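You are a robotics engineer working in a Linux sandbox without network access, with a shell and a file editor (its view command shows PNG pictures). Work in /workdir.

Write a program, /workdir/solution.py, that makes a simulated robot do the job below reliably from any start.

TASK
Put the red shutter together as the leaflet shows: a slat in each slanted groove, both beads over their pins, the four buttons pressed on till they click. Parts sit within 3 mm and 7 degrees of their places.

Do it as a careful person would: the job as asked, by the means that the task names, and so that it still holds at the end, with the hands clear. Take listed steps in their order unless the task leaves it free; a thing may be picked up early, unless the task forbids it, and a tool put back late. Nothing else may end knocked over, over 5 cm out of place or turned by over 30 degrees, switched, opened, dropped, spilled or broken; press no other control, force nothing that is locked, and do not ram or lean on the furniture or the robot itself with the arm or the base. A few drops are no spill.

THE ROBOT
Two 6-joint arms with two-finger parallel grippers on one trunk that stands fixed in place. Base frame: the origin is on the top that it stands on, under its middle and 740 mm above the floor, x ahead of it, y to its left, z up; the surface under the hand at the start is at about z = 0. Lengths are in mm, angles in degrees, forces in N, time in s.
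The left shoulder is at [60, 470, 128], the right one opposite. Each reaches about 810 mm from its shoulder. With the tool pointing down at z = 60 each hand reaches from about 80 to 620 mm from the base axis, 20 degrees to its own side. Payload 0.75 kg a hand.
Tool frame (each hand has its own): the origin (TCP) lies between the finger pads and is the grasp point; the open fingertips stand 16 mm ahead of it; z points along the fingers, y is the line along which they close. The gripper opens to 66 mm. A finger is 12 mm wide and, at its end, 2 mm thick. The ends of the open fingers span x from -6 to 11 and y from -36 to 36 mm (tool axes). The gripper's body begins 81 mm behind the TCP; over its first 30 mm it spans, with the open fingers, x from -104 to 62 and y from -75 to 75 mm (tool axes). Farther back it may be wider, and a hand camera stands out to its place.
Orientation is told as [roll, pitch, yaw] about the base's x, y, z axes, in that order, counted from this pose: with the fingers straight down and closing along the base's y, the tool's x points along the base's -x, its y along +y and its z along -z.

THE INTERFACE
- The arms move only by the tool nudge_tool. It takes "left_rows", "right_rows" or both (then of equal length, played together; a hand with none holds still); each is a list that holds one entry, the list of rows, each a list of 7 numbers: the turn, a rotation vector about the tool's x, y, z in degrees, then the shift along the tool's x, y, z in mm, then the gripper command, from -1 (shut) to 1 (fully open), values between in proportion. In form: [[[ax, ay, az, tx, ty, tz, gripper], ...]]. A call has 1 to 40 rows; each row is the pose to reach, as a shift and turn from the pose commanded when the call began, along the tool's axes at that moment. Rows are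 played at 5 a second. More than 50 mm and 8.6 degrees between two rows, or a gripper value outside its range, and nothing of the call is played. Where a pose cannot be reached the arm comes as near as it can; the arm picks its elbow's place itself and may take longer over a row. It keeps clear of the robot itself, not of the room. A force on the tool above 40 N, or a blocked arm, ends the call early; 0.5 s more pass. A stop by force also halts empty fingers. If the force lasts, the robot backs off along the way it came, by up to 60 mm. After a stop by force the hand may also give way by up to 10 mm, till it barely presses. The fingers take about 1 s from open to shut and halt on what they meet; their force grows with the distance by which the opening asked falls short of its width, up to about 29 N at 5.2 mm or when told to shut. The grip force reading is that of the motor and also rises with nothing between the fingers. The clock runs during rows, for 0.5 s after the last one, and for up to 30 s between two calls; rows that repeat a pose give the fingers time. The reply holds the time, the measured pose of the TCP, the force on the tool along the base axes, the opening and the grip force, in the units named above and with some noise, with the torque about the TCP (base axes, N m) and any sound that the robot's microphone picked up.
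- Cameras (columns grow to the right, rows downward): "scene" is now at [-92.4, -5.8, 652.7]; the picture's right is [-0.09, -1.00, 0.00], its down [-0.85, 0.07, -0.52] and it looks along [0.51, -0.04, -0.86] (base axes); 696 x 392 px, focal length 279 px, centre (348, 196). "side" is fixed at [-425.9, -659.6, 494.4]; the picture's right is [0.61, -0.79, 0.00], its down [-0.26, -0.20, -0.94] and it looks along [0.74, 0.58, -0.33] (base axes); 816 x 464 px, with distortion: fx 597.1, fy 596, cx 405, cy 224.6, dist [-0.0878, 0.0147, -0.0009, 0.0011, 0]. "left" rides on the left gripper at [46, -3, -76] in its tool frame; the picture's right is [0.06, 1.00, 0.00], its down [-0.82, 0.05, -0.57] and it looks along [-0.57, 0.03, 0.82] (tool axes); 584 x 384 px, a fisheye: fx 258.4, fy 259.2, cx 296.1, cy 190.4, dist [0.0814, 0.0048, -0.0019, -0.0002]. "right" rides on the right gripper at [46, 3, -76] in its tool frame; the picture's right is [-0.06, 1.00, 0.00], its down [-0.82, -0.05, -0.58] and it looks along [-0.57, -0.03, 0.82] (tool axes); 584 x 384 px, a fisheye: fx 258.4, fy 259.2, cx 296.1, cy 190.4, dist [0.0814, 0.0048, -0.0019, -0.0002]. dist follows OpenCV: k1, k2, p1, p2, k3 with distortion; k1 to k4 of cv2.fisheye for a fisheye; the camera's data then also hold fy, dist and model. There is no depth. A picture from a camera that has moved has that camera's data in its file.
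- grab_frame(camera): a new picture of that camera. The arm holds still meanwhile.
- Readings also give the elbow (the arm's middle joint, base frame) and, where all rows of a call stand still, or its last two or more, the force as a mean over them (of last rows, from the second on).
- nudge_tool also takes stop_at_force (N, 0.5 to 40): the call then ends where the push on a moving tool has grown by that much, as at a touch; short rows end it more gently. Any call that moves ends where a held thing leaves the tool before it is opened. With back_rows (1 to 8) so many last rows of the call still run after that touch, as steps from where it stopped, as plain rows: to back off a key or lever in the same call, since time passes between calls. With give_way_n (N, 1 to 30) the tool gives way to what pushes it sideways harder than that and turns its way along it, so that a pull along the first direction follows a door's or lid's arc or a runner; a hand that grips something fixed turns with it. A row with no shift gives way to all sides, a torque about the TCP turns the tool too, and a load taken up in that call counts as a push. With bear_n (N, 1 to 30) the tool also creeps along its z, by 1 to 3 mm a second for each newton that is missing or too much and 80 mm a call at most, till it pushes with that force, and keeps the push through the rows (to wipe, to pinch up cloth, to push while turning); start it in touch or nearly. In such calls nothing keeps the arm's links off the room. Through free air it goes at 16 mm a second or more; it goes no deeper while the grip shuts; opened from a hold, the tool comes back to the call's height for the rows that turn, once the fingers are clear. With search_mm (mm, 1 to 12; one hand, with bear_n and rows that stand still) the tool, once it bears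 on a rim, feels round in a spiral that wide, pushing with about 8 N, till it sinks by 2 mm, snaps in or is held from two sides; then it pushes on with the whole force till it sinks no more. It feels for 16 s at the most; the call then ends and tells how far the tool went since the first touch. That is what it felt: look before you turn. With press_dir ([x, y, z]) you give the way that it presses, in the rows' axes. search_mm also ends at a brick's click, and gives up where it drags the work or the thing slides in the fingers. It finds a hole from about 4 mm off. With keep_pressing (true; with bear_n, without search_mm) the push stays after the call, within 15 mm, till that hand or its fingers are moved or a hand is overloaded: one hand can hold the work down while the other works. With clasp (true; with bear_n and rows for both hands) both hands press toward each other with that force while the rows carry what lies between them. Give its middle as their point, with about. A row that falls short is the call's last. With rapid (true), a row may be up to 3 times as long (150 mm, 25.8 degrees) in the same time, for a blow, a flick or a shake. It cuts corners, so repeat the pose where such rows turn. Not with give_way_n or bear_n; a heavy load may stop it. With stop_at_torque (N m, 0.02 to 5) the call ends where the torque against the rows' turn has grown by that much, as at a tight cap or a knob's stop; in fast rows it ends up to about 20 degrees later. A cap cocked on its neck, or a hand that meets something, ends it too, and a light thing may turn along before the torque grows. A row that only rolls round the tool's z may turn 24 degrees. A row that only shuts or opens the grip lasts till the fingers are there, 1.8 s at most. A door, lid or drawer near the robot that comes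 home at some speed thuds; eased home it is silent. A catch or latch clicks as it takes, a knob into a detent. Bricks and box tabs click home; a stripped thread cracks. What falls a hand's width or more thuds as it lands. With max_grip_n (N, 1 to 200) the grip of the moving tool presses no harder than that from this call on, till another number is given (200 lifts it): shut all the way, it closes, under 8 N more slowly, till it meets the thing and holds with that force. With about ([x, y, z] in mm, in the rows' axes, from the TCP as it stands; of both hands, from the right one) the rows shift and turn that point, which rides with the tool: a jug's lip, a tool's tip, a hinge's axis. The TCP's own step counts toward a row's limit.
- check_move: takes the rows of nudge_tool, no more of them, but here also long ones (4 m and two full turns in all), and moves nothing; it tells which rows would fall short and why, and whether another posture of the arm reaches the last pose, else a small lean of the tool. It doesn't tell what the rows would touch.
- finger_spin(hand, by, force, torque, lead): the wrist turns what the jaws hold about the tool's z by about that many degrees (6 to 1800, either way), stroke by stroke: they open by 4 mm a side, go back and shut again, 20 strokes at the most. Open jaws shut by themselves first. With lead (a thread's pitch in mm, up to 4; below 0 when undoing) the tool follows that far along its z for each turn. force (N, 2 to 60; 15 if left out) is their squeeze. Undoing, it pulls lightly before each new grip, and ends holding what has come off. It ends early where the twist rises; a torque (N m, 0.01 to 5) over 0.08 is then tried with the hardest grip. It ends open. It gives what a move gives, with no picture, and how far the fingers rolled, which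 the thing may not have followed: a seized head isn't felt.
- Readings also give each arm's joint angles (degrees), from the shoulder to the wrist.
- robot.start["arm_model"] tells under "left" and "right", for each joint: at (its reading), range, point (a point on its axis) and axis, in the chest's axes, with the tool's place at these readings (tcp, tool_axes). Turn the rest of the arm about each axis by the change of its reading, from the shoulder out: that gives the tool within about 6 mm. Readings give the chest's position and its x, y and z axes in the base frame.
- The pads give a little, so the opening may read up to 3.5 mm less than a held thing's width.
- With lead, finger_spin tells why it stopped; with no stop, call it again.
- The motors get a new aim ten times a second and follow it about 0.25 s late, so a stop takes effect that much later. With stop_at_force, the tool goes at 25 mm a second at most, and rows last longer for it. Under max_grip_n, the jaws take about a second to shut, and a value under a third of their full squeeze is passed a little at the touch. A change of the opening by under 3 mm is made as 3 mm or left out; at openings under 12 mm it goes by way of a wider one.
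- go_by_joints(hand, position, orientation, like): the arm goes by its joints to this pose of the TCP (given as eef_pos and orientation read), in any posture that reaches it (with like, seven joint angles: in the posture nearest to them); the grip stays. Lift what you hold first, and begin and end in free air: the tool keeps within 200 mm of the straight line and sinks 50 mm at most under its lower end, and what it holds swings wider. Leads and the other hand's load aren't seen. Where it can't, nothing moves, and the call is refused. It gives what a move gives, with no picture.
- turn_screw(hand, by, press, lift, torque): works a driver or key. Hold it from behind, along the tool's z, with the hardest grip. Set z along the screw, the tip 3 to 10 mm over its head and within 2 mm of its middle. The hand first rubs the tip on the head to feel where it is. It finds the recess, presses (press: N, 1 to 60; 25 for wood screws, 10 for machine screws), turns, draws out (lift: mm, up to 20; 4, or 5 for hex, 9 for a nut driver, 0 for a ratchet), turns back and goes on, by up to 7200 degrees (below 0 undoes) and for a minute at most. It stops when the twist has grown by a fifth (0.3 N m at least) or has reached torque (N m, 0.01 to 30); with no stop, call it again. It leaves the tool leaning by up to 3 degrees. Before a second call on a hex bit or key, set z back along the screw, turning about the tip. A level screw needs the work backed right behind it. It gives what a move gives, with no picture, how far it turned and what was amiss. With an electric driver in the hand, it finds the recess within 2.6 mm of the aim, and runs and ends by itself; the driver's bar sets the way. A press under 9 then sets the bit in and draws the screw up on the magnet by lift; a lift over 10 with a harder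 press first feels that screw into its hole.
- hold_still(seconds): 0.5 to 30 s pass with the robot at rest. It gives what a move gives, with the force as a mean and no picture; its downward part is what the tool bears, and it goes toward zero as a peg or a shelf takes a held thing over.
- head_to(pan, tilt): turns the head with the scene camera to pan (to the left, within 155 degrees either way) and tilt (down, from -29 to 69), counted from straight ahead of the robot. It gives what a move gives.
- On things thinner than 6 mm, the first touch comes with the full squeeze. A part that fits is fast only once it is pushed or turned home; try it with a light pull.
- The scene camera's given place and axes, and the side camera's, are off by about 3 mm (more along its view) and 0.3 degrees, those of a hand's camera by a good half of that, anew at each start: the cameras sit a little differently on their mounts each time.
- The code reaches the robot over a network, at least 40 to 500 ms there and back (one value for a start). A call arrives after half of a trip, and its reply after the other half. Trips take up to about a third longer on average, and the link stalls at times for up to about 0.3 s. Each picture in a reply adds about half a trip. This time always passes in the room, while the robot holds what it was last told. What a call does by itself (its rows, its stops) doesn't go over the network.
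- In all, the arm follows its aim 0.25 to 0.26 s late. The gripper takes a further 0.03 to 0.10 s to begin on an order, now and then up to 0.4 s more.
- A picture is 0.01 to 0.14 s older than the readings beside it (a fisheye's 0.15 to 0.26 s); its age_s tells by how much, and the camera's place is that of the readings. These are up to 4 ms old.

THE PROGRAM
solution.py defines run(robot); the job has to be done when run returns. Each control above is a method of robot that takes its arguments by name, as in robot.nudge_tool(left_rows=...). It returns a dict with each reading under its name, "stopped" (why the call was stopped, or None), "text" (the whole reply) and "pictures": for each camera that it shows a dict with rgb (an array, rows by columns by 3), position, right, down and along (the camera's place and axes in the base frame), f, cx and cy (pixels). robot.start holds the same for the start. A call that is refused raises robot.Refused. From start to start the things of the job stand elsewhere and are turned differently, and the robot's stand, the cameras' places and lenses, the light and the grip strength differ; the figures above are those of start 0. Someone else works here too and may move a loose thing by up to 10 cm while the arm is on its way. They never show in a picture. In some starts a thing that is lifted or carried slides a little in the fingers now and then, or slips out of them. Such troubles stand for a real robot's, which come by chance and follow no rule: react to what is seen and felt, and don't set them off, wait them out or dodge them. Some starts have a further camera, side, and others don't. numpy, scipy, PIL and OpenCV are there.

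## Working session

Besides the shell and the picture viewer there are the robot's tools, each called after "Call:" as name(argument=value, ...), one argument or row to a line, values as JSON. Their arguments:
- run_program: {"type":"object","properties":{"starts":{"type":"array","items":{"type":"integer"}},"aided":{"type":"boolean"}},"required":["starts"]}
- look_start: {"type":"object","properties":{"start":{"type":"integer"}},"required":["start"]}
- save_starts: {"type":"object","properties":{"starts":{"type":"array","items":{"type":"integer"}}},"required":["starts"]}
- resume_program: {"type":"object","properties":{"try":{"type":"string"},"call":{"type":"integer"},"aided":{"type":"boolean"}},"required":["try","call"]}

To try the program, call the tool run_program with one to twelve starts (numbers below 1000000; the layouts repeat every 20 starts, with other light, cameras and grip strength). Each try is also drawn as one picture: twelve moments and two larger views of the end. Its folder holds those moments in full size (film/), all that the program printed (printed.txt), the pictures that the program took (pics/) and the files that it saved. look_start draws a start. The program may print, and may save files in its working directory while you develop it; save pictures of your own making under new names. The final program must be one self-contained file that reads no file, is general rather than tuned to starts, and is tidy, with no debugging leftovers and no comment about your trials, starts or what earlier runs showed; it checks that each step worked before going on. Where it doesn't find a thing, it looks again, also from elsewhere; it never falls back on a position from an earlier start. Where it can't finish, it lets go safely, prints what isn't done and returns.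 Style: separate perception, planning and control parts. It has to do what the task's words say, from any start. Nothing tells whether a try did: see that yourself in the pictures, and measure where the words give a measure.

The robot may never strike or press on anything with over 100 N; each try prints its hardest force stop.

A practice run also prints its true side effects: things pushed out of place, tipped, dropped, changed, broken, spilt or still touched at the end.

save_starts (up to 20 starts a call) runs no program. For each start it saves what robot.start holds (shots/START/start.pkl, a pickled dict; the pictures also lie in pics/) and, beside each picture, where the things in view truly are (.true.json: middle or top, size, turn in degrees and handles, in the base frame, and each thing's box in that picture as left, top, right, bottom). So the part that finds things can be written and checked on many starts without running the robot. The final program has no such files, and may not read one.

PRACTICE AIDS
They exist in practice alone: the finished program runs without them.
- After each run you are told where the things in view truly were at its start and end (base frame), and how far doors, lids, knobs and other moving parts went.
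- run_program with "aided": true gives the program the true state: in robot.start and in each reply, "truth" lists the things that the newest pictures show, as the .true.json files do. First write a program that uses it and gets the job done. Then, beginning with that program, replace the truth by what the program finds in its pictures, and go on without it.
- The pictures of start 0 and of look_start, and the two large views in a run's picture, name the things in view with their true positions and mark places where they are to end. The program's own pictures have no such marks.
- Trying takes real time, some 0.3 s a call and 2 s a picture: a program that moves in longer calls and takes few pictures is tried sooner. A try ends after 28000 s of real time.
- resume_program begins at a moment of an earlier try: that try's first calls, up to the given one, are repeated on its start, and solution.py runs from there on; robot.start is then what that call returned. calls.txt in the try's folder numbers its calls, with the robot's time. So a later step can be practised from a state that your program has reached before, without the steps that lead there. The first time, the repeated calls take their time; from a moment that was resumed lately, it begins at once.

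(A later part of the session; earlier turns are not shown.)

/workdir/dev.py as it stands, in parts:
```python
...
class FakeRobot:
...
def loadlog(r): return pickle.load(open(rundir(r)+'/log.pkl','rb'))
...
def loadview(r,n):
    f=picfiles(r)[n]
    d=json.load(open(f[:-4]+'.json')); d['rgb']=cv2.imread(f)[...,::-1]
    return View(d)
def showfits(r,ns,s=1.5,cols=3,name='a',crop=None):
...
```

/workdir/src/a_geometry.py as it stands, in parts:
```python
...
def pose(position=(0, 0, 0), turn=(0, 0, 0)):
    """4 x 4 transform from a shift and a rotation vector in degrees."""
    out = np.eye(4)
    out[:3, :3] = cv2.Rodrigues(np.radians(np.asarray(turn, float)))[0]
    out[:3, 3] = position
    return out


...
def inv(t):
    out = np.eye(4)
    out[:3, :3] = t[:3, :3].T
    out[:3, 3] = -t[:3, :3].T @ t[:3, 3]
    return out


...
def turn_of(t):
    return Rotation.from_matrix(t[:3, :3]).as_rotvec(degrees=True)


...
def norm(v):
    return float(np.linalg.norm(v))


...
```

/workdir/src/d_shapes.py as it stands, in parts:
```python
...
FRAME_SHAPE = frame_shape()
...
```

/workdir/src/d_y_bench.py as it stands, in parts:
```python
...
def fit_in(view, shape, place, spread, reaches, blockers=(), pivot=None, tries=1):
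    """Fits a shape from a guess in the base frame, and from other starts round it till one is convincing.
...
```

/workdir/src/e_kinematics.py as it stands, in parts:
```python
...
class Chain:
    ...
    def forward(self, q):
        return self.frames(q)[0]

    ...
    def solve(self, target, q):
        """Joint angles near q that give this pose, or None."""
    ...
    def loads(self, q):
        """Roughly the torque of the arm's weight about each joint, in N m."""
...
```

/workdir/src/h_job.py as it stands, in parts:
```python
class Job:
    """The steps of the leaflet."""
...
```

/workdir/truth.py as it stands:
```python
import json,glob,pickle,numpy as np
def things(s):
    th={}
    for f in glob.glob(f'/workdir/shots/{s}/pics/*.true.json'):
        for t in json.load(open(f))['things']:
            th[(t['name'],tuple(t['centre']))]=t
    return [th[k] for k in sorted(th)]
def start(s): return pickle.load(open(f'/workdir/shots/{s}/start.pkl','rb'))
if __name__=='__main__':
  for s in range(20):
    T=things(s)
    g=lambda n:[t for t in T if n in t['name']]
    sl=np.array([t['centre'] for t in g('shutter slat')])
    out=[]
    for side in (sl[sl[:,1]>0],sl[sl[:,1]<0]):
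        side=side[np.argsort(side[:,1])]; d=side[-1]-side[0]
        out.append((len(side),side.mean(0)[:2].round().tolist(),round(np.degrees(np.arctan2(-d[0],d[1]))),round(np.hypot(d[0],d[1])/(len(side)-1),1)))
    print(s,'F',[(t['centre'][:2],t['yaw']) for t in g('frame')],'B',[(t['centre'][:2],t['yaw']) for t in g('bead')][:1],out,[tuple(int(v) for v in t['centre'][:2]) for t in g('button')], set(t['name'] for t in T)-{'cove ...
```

```bash
cd /workdir && ls runs && grep -c . runs/013_start0/printed.txt && grep left runs/013_start0/printed.txt | cut -c1-130 && grep left runs/013_start2/printed.txt | cut -c1-130 | head -20
```

```text
002_start1
003_start0
004_start0
005_start0
006_start0
007_start0
007_start3
008_start0
009_start0
010_start0
011_start0
012_start0
012_start2
013_start0
013_start2
68
left [ 60.  -6. 114.  -6.  27. 149.] 565 0.96 [-6.9  -1.27 -0.51  0.04  0.05  0.11]
left [ 75.  25.  76. -40.  71. 127.] 390 0.93 [-7.49 -1.74  1.03 -0.19  0.02  0.07]
left [ 25.  -2. 130.  70.  52. -35.] 567 0.9 [-5.46 -1.76  0.07 -0.08 -0.17  0.11]
left [ 76.  40.  60. -42.  94.  36.] 435 0.87 [-7.2  -1.87  1.01 -0.2  -0.04  0.08]
left [ 36.   9. 100.  33.  42. -74.] 463 0.96 [-6.87 -2.41 -0.02 -0.05 -0.01  0.  ]
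left [  38.   16.   87.   11.   67. -129.] 501 0.96 [-6.96 -2.07  0.16 -0.17 -0.39  0.04]
left [  42.   32.   78.   41.   48. -101.] 267 0.87 [-7.04 -2.57  1.21 -0.2  -0.28  0.06]
left [  47.   20.  100.   52.   23. -134.] 295 0.89 [-7.05 -2.65  0.4  -0.13 -0.2   0.11]
left [44. 24. 73. 23. 68. 58.] 497 0.97 [-7.31 -2.02  0.7  -0.18 -0.1  -0.01]
left [ 63.  41.  46. -30.  92.  28.] 253 0.95 [-7.23 -1.6   1.4  -0.13  0.14  0.1 ]
left [ 46.  32.  55.  23.  77. 149.] 495 0.98 [-7.7  -2.32  0.84 -0.25 -0.05 -0.07]
left [ 41.  11. 101.  39.  40.  -4.] 300 0.95 [-6.22 -2.53 -0.27 -0.2  -0.05 -0.16]
left [59.  9. 96.  8. 35. 69.] 489 0.9 [-6.85 -1.58 -0.06 -0.13 -0.07  0.06]
left [46. 30. 78. 30. 46. -8.] 236 0.89 [-6.58 -2.17  0.62 -0.29 -0.12 -0.06]
left [  60.   17.   92.   -9.   51. -135.] 303 0.9 [-7.61 -2.33  0.19 -0.24  0.08  0.05]
left [59. 15. 93.  7. 40. 67.] 462 0.95 [-6.94 -1.69  0.47 -0.07 -0.07  0.11]
left [ 59.   9.  95.  -9.  52. 136.] 391 0.98 [-7.24 -1.68  0.24 -0.12  0.04  0.04]
left [ 39.   5. 115.  50.  35.  16.] 454 0.96 [-6.84 -1.65  0.08 -0.05 -0.02  0.07]
left [ 39.  45.  44.  19.  97. -17.] 439 0.96 [-7.07 -2.48  1.03 -0.23 -0.33  0.01]
left [ 78.   7. 120. -88.  28.   6.] 344 0.96 [-8.02 -2.47  0.2  -0.17  0.08  0.03]
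left [ 71.  30.  76. -40.  65.  93.] 291 0.96 [-7.19 -1.75  1.03 -0.18 -0.05  0.05]
left [ 80.   6. 109. -52.  48. 160.] 415 0.8 [-7.25 -2.18 -0.17 -0.07 -0.1   0.01]
left [ 48.  33.  77.  48.  42. 140.] 326 0.91 [-7.66 -2.25  0.67 -0.4  -0.13  0.04]
left [34. 15. 86. 34. 69. 35.] 564 0.95 [-6.89 -2.19  0.39 -0.12 -0.09  0.01]
left [  24.    7.   97.   33.   63. -124.] 635 0.93 [-6.49 -2.32 -0.06  0.01 -0.26  0.07]
left [  57.   10.   95.   -2.   36. -146.] 570 0.94 [-7.32 -1.86 -0.23 -0.24  0.07  0.09]
left [ 31.   8. 110.  51.  46. -48.] 506 0.94 [-6.21 -2.13  0.37 -0.1  -0.07 -0.04]
left [ 51.  19.  86. -15.  53. 109.] 218 0.97 [-6.94 -1.63  0.84 -0.27 -0.18 -0.04]
left [ 46.  17.  93. -14.  47.  -0.] 234 0.92 [-6.46 -1.48 -0.05 -0.04 -0.34 -0.03]
left [ 55.   6. 104.  -5.  42. 157.] 313 0.92 [-7.15 -1.61  0.05 -0.05  0.08  0.09]
left [ 42. -12. 116.  12.  50. -77.] 556 0.99 [-7.23 -1.88 -0.67  0.14 -0.01 -0.  ]
left [ 19.   6. 101.  45.  71. 114.] 401 0.98 [-6.75 -2.41 -0.21 -0.16 -0.06  0.04]
left [ 31.  10. 115.  87.  35. 109.] 518 0.94 [-6.11 -2.22  0.16 -0.18 -0.29  0.18]
left [ 38.  12.  96.  11.  45. -73.] 577 0.96 [-6.96 -2.19 -0.39 -0.02 -0.2   0.08]
left [ 68.  -6. 114. -12.  32. 165.] 399 0.79 [-3.37  8.03 -1.47  0.09  0.31  0.12]
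left [ 78.  27.  73. -34.  79. 129.] 331 0.77 [-3.18  7.19  1.15 -0.16  0.39  0.29]
left [ 32.  -7. 135.  80.  49. -34.] 449 0.62 [ -4.02 -20.87  -0.48   0.07   0.52   0.09]
left [ 79.  43.  54. -35. 102.  37.] 309 0.73 [-2.35  6.49  1.61 -0.27  0.2   0.18]
left [ 41.   6. 104.  36.  41. -68.] 384 0.91 [-2.58  8.24 -1.22  0.11  0.07  0.2 ]
left [  42.   12.   93.   17.   67. -125.] 363 0.81 [-2.62  8.02  0.07 -0.2  -0.14  0.22]
left [ 45.  28.  83.  47.  46. -99.] 197 0.83 [-2.56  7.67  0.22 -0.01 -0.14  0.2 ]
left [48. 21. 77. 28. 67. 61.] 495 0.97 [ -2.29 -24.02  -0.39   0.03   0.11   0.2 ]
left [ 67.  42.  45. -24.  98.  31.] 232 0.77 [-2.07  7.48  1.11 -0.19  0.17  0.21]
left [ 50.  27.  61.  29.  76. 151.] 391 0.82 [-2.44  8.58  0.04  0.03  0.12  0.2 ]
left [ 46.   8. 105.  43.  39.   1.] 335 0.92 [ -2.07 -23.97  -0.72   0.04   0.12   0.1 ]
left [65.  8. 97.  7. 38. 79.] 422 0.82 [-2.98  8.92  0.26  0.09  0.25  0.22]
left [50. 27. 82. 35. 44. -5.] 207 0.57 [ -1.35 -23.2   -0.47  -0.36   0.25  -0.15]
left [  65.   17.   93.   -5.   55. -129.] 221 0.68 [-2.79  7.33  1.17 -0.02  0.31  0.02]
left [64. 15. 93.  8. 43. 75.] 407 0.9 [-2.64  8.19  0.33  0.04  0.16  0.21]
left [ 39.  51.  34.  28. 116.  94.] 170 0.66 [-2.36  7.83  0.28  0.06 -0.18  0.33]
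left [ 64.   8.  96.  -6.  57. 143.] 259 0.78 [-2.99  7.94  0.05 -0.05  0.37  0.2 ]
left [ 44.   1. 119.  55.  32.  20.] 147 0.33 [-2.7  -5.67  0.55 -1.47 -0.02  0.08]
left [ 42.  39.  55.  25.  94. -15.] 354 0.85 [-2.22  8.06 -0.13 -0.13 -0.16  0.25]
left [ 84.   9. 116. -77.  38.   4.] 241 0.87 [-3.71  5.86  1.12 -0.23  0.16  0.09]
```

```bash
cd /workdir && cat > t11.py <<'EOF'
from dev import *
from scipy.optimize import least_squares
import truth
def data(r,k):
    L=loadlog(r); J=Job(FakeRobot(k)); out=[]; best={}
    for l in L:
        if l[0]=='fit' and l[3]=='FRAME_SHAPE' and l[2] in('left','right'):
            if l[1] not in best or l[11]>best[l[1]][11]: best[l[1]]=l
    for n,l in best.items():
        if l[11]>0.6: out.append((int(l[2]=='right'),l[13],l[9],l[14],n))
    return J,out
for r,k,F in (('013_start0',0,(390,20)),('013_start2',2,(340,-30))):
    J,D=data(r,k)
    for name,extra in (('base',0),('shift',1),('sign',2),('sign+shift',3)):
        def res(p,D=D,raw=False):
            frame=pose((F[0]+p[0],F[1]+p[1],p[2]),p[3:6]); out=[]
            for a,q,seen,cov,n in D:
                v=p[6+a*30:36+a*30]; arm=J.arms[a]; ld=arm.chain.loads(q)
                cam=pose(v[18:21]*(extra&1),v[21:24]*(extra&1))@arm.chain.forward(q+v[:6]+v[6:12]*ld+(extra>>1)*v[24:30]*np.tanh(ld/.05))@arm.calibration.given_mount@pose(v[12:15],v[15:18])
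                off=inv(cam)@frame@inv(seen); e=np.r_[off[:3,3],turn_of(off)]
                out.append(e if raw else np.linalg.solve(np.linalg.cholesky(cov+np.diag([.2]*3+[.04]*3)**2),e))
            if raw: return np.array(out)
            S=np.r_[[10,10,1,.1,.1,1],np.tile([2.5]*6+[.1,.3,.4,1,1,.1]+[1.7,1.7,2.2,.3,.3,.3]+[3,3,2,.2,.2,.01]+[.3]*6,2)]
            return np.r_[np.ravel(out),p/S]
        s=least_squares(res,np.zeros(66),loss='soft_l1',f_scale=3,max_nfev=15); e=res(s.x,raw=True); ok=np.abs(e[:,:3]).max(1)<5
        print(r,name,'cost',round(s.cost),'n',ok.sum(),len(ok),'rms',e[ok].std(0),'frame',s.x[:6])
        for a in (0,1):
            v=s.x[6+a*30:36+a*30]; print('   ',v[:6],v[6:12],v[12:18],v[18:24],v[24:])
EOF
python t11.py
```

```text
013_start0 base cost 203 n 78 78 rms [0.51 0.48 0.35 0.11 0.1  0.06] frame [-3.02  3.11  1.93 -0.06 -0.02  0.53]
    [-0.92 -0.66  0.61  1.01  1.89 -0.78] [-0.    0.02 -0.04 -0.24 -0.15 -0.  ] [-0.68  1.62 -2.27 -0.17  0.   -0.03] [-0. -0. -0. -0.  0. -0.] [ 0.  0.  0. -0. -0. -0.]
    [-0.66 -0.22  0.15  3.29  0.15 -2.04] [-0.    0.01 -0.05 -0.25 -0.11  0.  ] [ 1.49  0.6  -3.37  0.1  -0.3   0.22] [0. 0. 0. 0. 0. 0.] [0. 0. 0. 0. 0. 0.]
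013_start0 shift cost 206 n 78 78 rms [0.49 0.46 0.29 0.11 0.09 0.05] frame [-1.64  0.92 -0.33 -0.07 -0.25  0.35]
    [-0.72  0.05 -0.1   0.97  1.79 -0.36] [-0.   -0.02  0.06 -0.14 -0.08  0.  ] [-0.38  0.73 -0.87 -0.18 -0.28  0.39] [ 1.19  0.12  0.16 -0.12 -0.14  0.08] [ 0. -0.  0.  0. -0.  0.]
    [-0.83  0.32 -0.04  3.32  0.06 -0.79] [-0.    0.    0.01  0.12  0.07 -0.  ] [ 0.42 -0.14 -2.04  0.11  0.42 -0.76] [ 0.44 -1.04  0.18  0.4  -0.62  0.01] [0. 0. 0. 0. 0. 0.]
013_start0 sign cost 201 n 78 78 rms [0.51 0.49 0.35 0.11 0.1  0.06] frame [-2.91  3.02  1.82 -0.06 -0.02  0.53]
    [-0.93 -0.62  0.57  1.01  1.88 -0.73] [-0.    0.01 -0.04 -0.22 -0.14  0.  ] [-0.64  1.58 -2.21 -0.17 -0.03  0.01] [-0. -0. -0.  0. -0.  0.] [-0.   -0.01  0.01 -0.01 -0.   -0.  ]
    [-0.68 -0.23  0.15  3.29  0.15 -1.62] [-0.    0.01 -0.05 -0.27 -0.09 -0.  ] [ 1.12  0.53 -3.27  0.1  -0.05 -0.13] [-0. -0. -0. -0. -0. -0.] [ 0.   -0.    0.    0.02 -0.    0.  ]
013_start0 sign+shift cost 125 n 78 78 rms [0.44 0.38 0.29 0.09 0.09 0.05] frame [-3.47  2.27 -0.56 -0.01  0.04  0.41]
    [-0.73 -0.    0.19  1.    1.78 -0.68] [ 0.   -0.    0.03 -0.02 -0.08 -0.  ] [-0.76  0.92 -1.2  -0.16 -0.02  0.02] [ 0.46  0.79  2.1  -0.22 -0.09  0.  ] [ 0.   -0.    0.   -0.01 -0.   -0.  ]
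    [-0.66  0.3   0.07  3.34  0.11 -1.5 ] [ 0.   -0.   -0.05 -0.05  0.    0.  ] [ 1.09  0.25 -2.66  0.1  -0.04 -0.1 ] [-0.15 -1.    0.22  0.3  -0.27 -0.  ] [ 0.    0.    0.   -0.01 -0.    0.  ]
013_start2 base cost 11305 n 42 74 rms [2.73 2.36 2.29 0.58 0.45 0.35] frame [ 1.42  9.31 -0.33 -1.33  0.2  -1.08]
    [ 2.91  5.09 -1.51 -5.03 -0.91  0.91] [ 0.   -0.35 -0.63 -1.89  0.19 -0.  ] [-0.73 -1.52  1.94 -0.36  0.29 -0.06] [-0.  0.  0.  0. -0.  0.] [ 0.  0.  0. -0.  0. -0.]
    [-1.03 -7.45  2.31  1.25 -2.05 -1.6 ] [-0.    0.64  0.47  2.27 -1.09 -0.  ] [ 0.26  1.31 -3.32  0.12  0.78 -1.36] [0. 0. 0. 0. 0. 0.] [0. 0. 0. 0. 0. 0.]
013_start2 shift cost 7285 n 65 74 rms [0.92 0.82 0.55 0.21 0.14 0.11] frame [ 1.2  12.89  0.07 -0.26  0.03 -1.93]
    [ 2.6   0.61 -1.03 -5.03 -1.41  0.63] [-0.   -0.06  0.11  0.04  0.13 -0.  ] [-0.47 -1.09  0.31 -0.25  0.21  0.04] [ 2.92 -7.25 -1.59  0.48  0.11 -0.87] [ 0.  0.  0.  0.  0. -0.]
    [-0.49 -0.35  0.55  1.71 -1.94 -2.68] [ 0.    0.05 -0.12  0.35 -0.08  0.  ] [-0.55  1.04 -1.13  0.16  0.64 -0.88] [-4.11 -5.54  1.52  0.38 -0.2  -1.95] [0. 0. 0. 0. 0. 0.]
013_start2 sign cost 8612 n 60 74 rms [2.21 1.96 1.34 0.44 0.28 0.25] frame [ 2.78 17.31 -0.33 -1.25  0.24 -0.62]
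    [ 2.56  1.63 -1.48 -5.15 -1.46  1.05] [-0.   -0.21  0.14 -0.8  -1.33  0.  ] [-0.83 -1.55  2.62  0.11  0.27 -0.06] [-0. -0.  0.  0.  0.  0.] [-0.    0.98 -0.87  0.22  0.22 -0.  ]
    [-0.73 -1.96  2.34  1.3  -1.85 -2.16] [ 0.    0.23 -0.45  0.82  0.52 -0.  ] [-0.34  2.21 -3.37  0.19  0.68 -0.95] [-0.  0.  0.  0. -0. -0.] [-0.   -1.3   1.63  0.14 -0.26  0.  ]
013_start2 sign+shift cost 7176 n 65 74 rms [0.91 0.83 0.58 0.21 0.15 0.12] frame [ 1.55 21.61  0.01 -0.3   0.02  0.23]
    [ 2.89  0.51 -1.02 -5.   -1.39  0.59] [ 0.   -0.06  0.18  0.14 -0.59  0.  ] [-0.39 -1.02  0.08 -0.23  0.23  0.09] [  5.43 -11.83  -2.31   0.5    0.11   1.67] [-0.    0.06 -0.26 -0.05  0.26 -0.  ]
    [-0.85 -0.3   0.58  1.7  -1.95 -2.95] [ 0.    0.06 -0.14  0.31  0.22  0.  ] [-0.34  1.02 -1.12  0.17  0.49 -0.66] [-6.96 -9.5   2.3   0.48 -0.27  0.58] [-0.   -0.03  0.13  0.05 -0.08  0.  ]
```

```bash
cd /workdir && cat > t11.py <<'EOF'
from dev import *
import truth
def data(r,k):
    L=loadlog(r); J=Job(FakeRobot(k)); out=[]; best={}
    for l in L:
        if l[0]=='fit' and l[3]=='FRAME_SHAPE' and l[2] in('left','right'):
            if l[1] not in best or l[11]>best[l[1]][11]: best[l[1]]=l
    for n,l in best.items():
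        if l[11]>0.6: out.append((int(l[2]=='right'),l[13],l[9],l[14],n,(l[12]@l[9])[:3,3]))
    keep=[]
    for a in (0,1):
        m=np.median([o[5] for o in out if o[0]==a],0); keep+=[o[:5] for o in out if o[0]==a and (norm(o[5]-m)<12 or o[4]<11)]
    return J,keep
if __name__=='__main__':
  for r,k,F in (('013_start0',0,(390,20)),('013_start2',2,(340,-30))):
    J,D=data(r,k)
    LD={d[4]:J.arms[d[0]].chain.loads(d[1]) for d in D}
    for name,extra in (('base',0),('shift',1),('scale',2),('scale+shift',3)):
        S=np.r_[[10,10,1,.1,.1,1],np.tile([2.5]*6+[.1,.3,.4,1,1,.1]+[1.7,1.7,2.2,.3,.3,.3]+[3,3,2,.2,.2,.01]+[.01]*6,2)]
        def res(p,raw=False):
            frame=pose((F[0]+p[0],F[1]+p[1],p[2]),p[3:6]); out=[]
            for a,q,seen,cov,n in D:
                v=p[6+a*30:36+a*30]; arm=J.arms[a]; ld=LD[n]
                cam=pose(v[18:21]*(extra&1),v[21:24]*(extra&1))@arm.chain.forward(q+v[:6]+v[6:12]*ld+(extra>>1)*v[24:30]*q)@arm.calibration.given_mount@pose(v[12:15],v[15:18])
                off=inv(cam)@frame@inv(seen); e=np.r_[off[:3,3],turn_of(off)]
                out.append(e if raw else np.linalg.solve(np.linalg.cholesky(cov+np.diag([.2]*3+[.04]*3)**2),e))
            return np.array(out)
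        p=np.zeros(66)
        for it in range(6):
            e=res(p)
            if it<3: Jm=np.stack([(res(p+S*1e-3*d)-e)/1e-3 for d in np.eye(66)],-1)
            w=1/(1+(e**2).sum(1)/(30 if it>1 else 1e5))
            A=np.einsum('n,nij,nik->jk',w,Jm,Jm)+np.eye(66); b=np.einsum('n,nij,ni->j',w,Jm,e)+p/S
            p=p-S*np.linalg.solve(A,b)
        e=res(p,raw=True); ok=np.abs(e[:,:3]).max(1)<3
        print(r,name,'chi',np.median((res(p)**2).sum(1)).round(1),'n',ok.sum(),len(ok),[d[4] for d,o in zip(D,ok) if not o],'rms',e[ok].std(0),'frame',p[:6])
        for a in (0,1):
            v=p[6+a*30:36+a*30]; print('   ',v[:6],v[6:12],v[12:18],v[18:24],v[24:]*100)
EOF
python t11.py
```

```text
013_start0 base chi 4.5 n 78 78 [] rms [0.51 0.49 0.35 0.11 0.1  0.06] frame [-2.93  3.03  1.81 -0.06 -0.02  0.53]
    [-0.93 -0.64  0.58  1.02  1.88 -0.73] [ 0.    0.01 -0.04 -0.24 -0.14  0.  ] [-0.64  1.57 -2.2  -0.17 -0.03  0.01] [0. 0. 0. 0. 0. 0.] [0. 0. 0. 0. 0. 0.]
    [-0.67 -0.24  0.14  3.29  0.15 -1.64] [ 0.    0.01 -0.04 -0.23 -0.11  0.  ] [ 1.15  0.52 -3.27  0.09 -0.06 -0.11] [0. 0. 0. 0. 0. 0.] [0. 0. 0. 0. 0. 0.]
013_start0 shift chi 2.5 n 78 78 [] rms [0.44 0.38 0.28 0.09 0.09 0.05] frame [-3.47  2.26 -0.56 -0.01  0.05  0.41]
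    [-0.73 -0.01  0.19  1.    1.78 -0.68] [ 0.   -0.    0.03 -0.04 -0.09  0.  ] [-0.76  0.92 -1.2  -0.16 -0.02  0.02] [ 0.46  0.81  2.09 -0.22 -0.08 -0.  ] [0. 0. 0. 0. 0. 0.]
    [-0.66  0.29  0.07  3.34  0.12 -1.5 ] [ 0.   -0.   -0.05 -0.07 -0.02  0.  ] [ 1.09  0.25 -2.69  0.1  -0.04 -0.09] [-0.15 -1.01  0.15  0.29 -0.26 -0.  ] [0. 0. 0. 0. 0. 0.]
013_start0 scale chi 3.5 n 78 78 [] rms [0.47 0.43 0.32 0.11 0.1  0.06] frame [-3.9   3.58  1.81 -0.05  0.03  0.57]
    [-1.12 -0.88  1.09  1.03  1.96 -0.67] [ 0.    0.02 -0.08 -0.27 -0.17  0.  ] [-0.71  1.32 -1.78 -0.17 -0.04  0.01] [0. 0. 0. 0. 0. 0.] [ 0.44  0.04 -0.14 -0.1  -0.05 -0.  ]
    [-0.65 -0.2   0.24  3.31  0.17 -1.58] [ 0.   -0.   -0.04 -0.2  -0.1   0.  ] [ 1.12  0.45 -3.08  0.09 -0.06 -0.1 ] [0. 0. 0. 0. 0. 0.] [ 0.13  0.02 -0.08  0.04 -0.02  0.01]
013_start0 scale+shift chi 2.6 n 78 78 [] rms [0.43 0.38 0.29 0.09 0.09 0.05] frame [-3.64  2.27 -0.44 -0.01  0.05  0.41]
    [-0.83 -0.04  0.14  1.    1.84 -0.68] [ 0.   -0.02  0.06 -0.11 -0.14  0.  ] [-0.76  0.81 -1.02 -0.17 -0.02  0.02] [ 0.47  0.59  1.98 -0.21 -0.07 -0.  ] [ 0.18  0.27  0.03 -0.09 -0.04 -0.  ]
    [-0.68  0.16  0.25  3.34  0.12 -1.5 ] [ 0.    0.01 -0.08 -0.05 -0.02  0.  ] [ 1.09  0.32 -2.79  0.1  -0.05 -0.09] [-0.15 -0.8  -0.21  0.27 -0.25 -0.  ] [ 0.04 -0.1  -0.05  0.05 -0.    0.01]
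013_start2 base chi 4.8 n 65 70 [1, 2, 3, 4, 5] rms [0.68 0.64 0.37 0.14 0.13 0.08] frame [ 6.43 34.94 -0.58 -0.18  0.14  0.13]
    [ 1.35  0.69 -0.72 -4.9  -1.28  0.63] [ 0.   -0.02  0.09 -0.05 -0.08  0.  ] [-0.55  0.01 -0.85 -0.17  0.08  0.06] [0. 0. 0. 0. 0. 0.] [0. 0. 0. 0. 0. 0.]
    [-0.4   0.35 -0.5   1.84 -1.95 -3.75] [ 0.   -0.02 -0.03 -0.04 -0.01  0.  ] [ 0.24  0.76 -0.49  0.16  0.05 -0.04] [0. 0. 0. 0. 0. 0.] [0. 0. 0. 0. 0. 0.]
013_start2 shift chi 2.0 n 65 70 [1, 2, 3, 4, 5] rms [0.43 0.47 0.28 0.12 0.09 0.05] frame [ 6.12 33.85  0.49 -0.06  0.06  0.15]
    [ 1.3   0.17 -0.05 -4.85 -1.22  0.61] [ 0.    0.01 -0.01 -0.04 -0.09  0.  ] [-0.35  0.48 -1.64 -0.16  0.06  0.04] [ 0.67 -3.01 -2.25  0.16 -0.27 -0.  ] [0. 0. 0. 0. 0. 0.]
    [-0.49 -0.01 -0.37  1.76 -1.94 -3.85] [ 0.   -0.   -0.03 -0.05 -0.07  0.  ] [ 0.31  0.87 -0.88  0.14  0.03 -0.05] [-1.22 -0.03  0.3   0.07  0.16 -0.  ] [0. 0. 0. 0. 0. 0.]
013_start2 scale chi 3.9 n 65 70 [1, 2, 3, 4, 5] rms [0.63 0.59 0.36 0.14 0.13 0.08] frame [ 7.17 33.96 -0.75 -0.24  0.12  0.07]
    [ 1.54  0.66 -1.09 -4.89 -1.23  0.55] [ 0.    0.02  0.05  0.01 -0.1   0.  ] [-0.49  0.07 -1.02 -0.16  0.09  0.07] [0. 0. 0. 0. 0. 0.] [-0.36 -0.35  0.28  0.11 -0.12 -0.01]
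    [-0.47  0.12 -0.4   1.82 -2.   -3.78] [ 0.    0.02 -0.06  0.05  0.03  0.  ] [ 0.28  0.83 -0.66  0.15  0.04 -0.04] [0. 0. 0. 0. 0. 0.] [-0.07 -0.23  0.07  0.03  0.09  0.02]
013_start2 scale+shift chi 1.9 n 65 70 [1, 2, 3, 4, 5] rms [0.43 0.47 0.29 0.12 0.09 0.05] frame [ 6.09 33.8   0.51 -0.06  0.06  0.15]
    [ 1.27 -0.06  0.05 -4.85 -1.22  0.61] [ 0.    0.04 -0.05 -0.03 -0.07  0.  ] [-0.35  0.43 -1.56 -0.16  0.06  0.04] [ 0.69 -3.05 -2.34  0.16 -0.27 -0.  ] [ 0.05 -0.24  0.06  0.01  0.02 -0.  ]
    [-0.51 -0.04 -0.46  1.76 -1.97 -3.84] [ 0.    0.   -0.02 -0.03 -0.04  0.  ] [ 0.31  0.86 -0.85  0.14  0.03 -0.06] [-1.24  0.01  0.31  0.08  0.16 -0.  ] [0.02 0.04 0.06 0.02 0.06 0.02]
```

```bash
cd /workdir && cat > t12.py <<'EOF'
from dev import *
for r in ('013_start0','013_start2'):
  L=loadlog(r)
  for l in L:
    if l[0]=='fit' and l[3]=='FRAME_SHAPE' and l[1]<=10 and l[2]!='scene':
        v=loadview(r,l[1]); v.place=np.eye(4)
        out=[]
        for dy in (-33,0,33):
            f=fit_in(v,FRAME_SHAPE,l[9]@pose((0,dy,0)),[3,3,3,1,1,1],(5,3,2)); out.append((f.count,round(float(f.share),2)))
        print(r,l[1],l[2],l[10],round(l[11],2),out)
showfits('013_start2',[1,2,3,6,7,8],1,3)
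EOF
python t12.py
```

```text
013_start0 1 left 518 0.99 [(407, 0.88), (518, 0.99), (445, 0.87)]
013_start0 2 left 546 0.99 [(425, 0.85), (542, 0.99), (451, 0.84)]
013_start0 3 left 558 0.98 [(404, 0.77), (557, 0.98), (389, 0.88)]
013_start0 4 left 315 0.96 [(168, 0.85), (314, 0.96), (235, 0.73)]
013_start0 5 left 482 0.93 [(401, 0.79), (481, 0.93), (401, 0.81)]
013_start0 6 right 447 0.91 [(374, 0.77), (453, 0.93), (336, 0.82)]
013_start0 7 right 523 0.95 [(417, 0.76), (524, 0.95), (381, 0.8)]
013_start0 8 right 565 0.93 [(387, 0.78), (563, 0.92), (397, 0.74)]
013_start0 9 right 283 0.92 [(219, 0.7), (284, 0.91), (146, 0.78)]
013_start0 10 right 494 0.85 [(421, 0.74), (494, 0.85), (428, 0.76)]
013_start2 1 left 487 0.99 [(375, 0.89), (486, 0.99), (407, 0.89)]
013_start2 2 left 516 0.97 [(389, 0.82), (517, 0.97), (424, 0.82)]
013_start2 3 left 549 0.98 [(395, 0.76), (549, 0.98), (383, 0.86)]
013_start2 4 left 317 0.97 [(171, 0.85), (318, 0.98), (234, 0.71)]
013_start2 5 left 465 0.93 [(386, 0.78), (463, 0.92), (397, 0.78)]
013_start2 6 right 352 0.89 [(453, 0.97), (345, 0.87), (306, 0.84)]
013_start2 7 right 393 0.81 [(508, 0.96), (393, 0.81), (351, 0.75)]
013_start2 8 right 252 0.36 [(270, 0.41), (249, 0.34), (205, 0.34)]
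013_start2 9 right 139 0.85 [(273, 0.94), (140, 0.84), (95, 0.79)]
013_start2 10 right 360 0.78 [(450, 0.9), (355, 0.77), (326, 0.72)]
```

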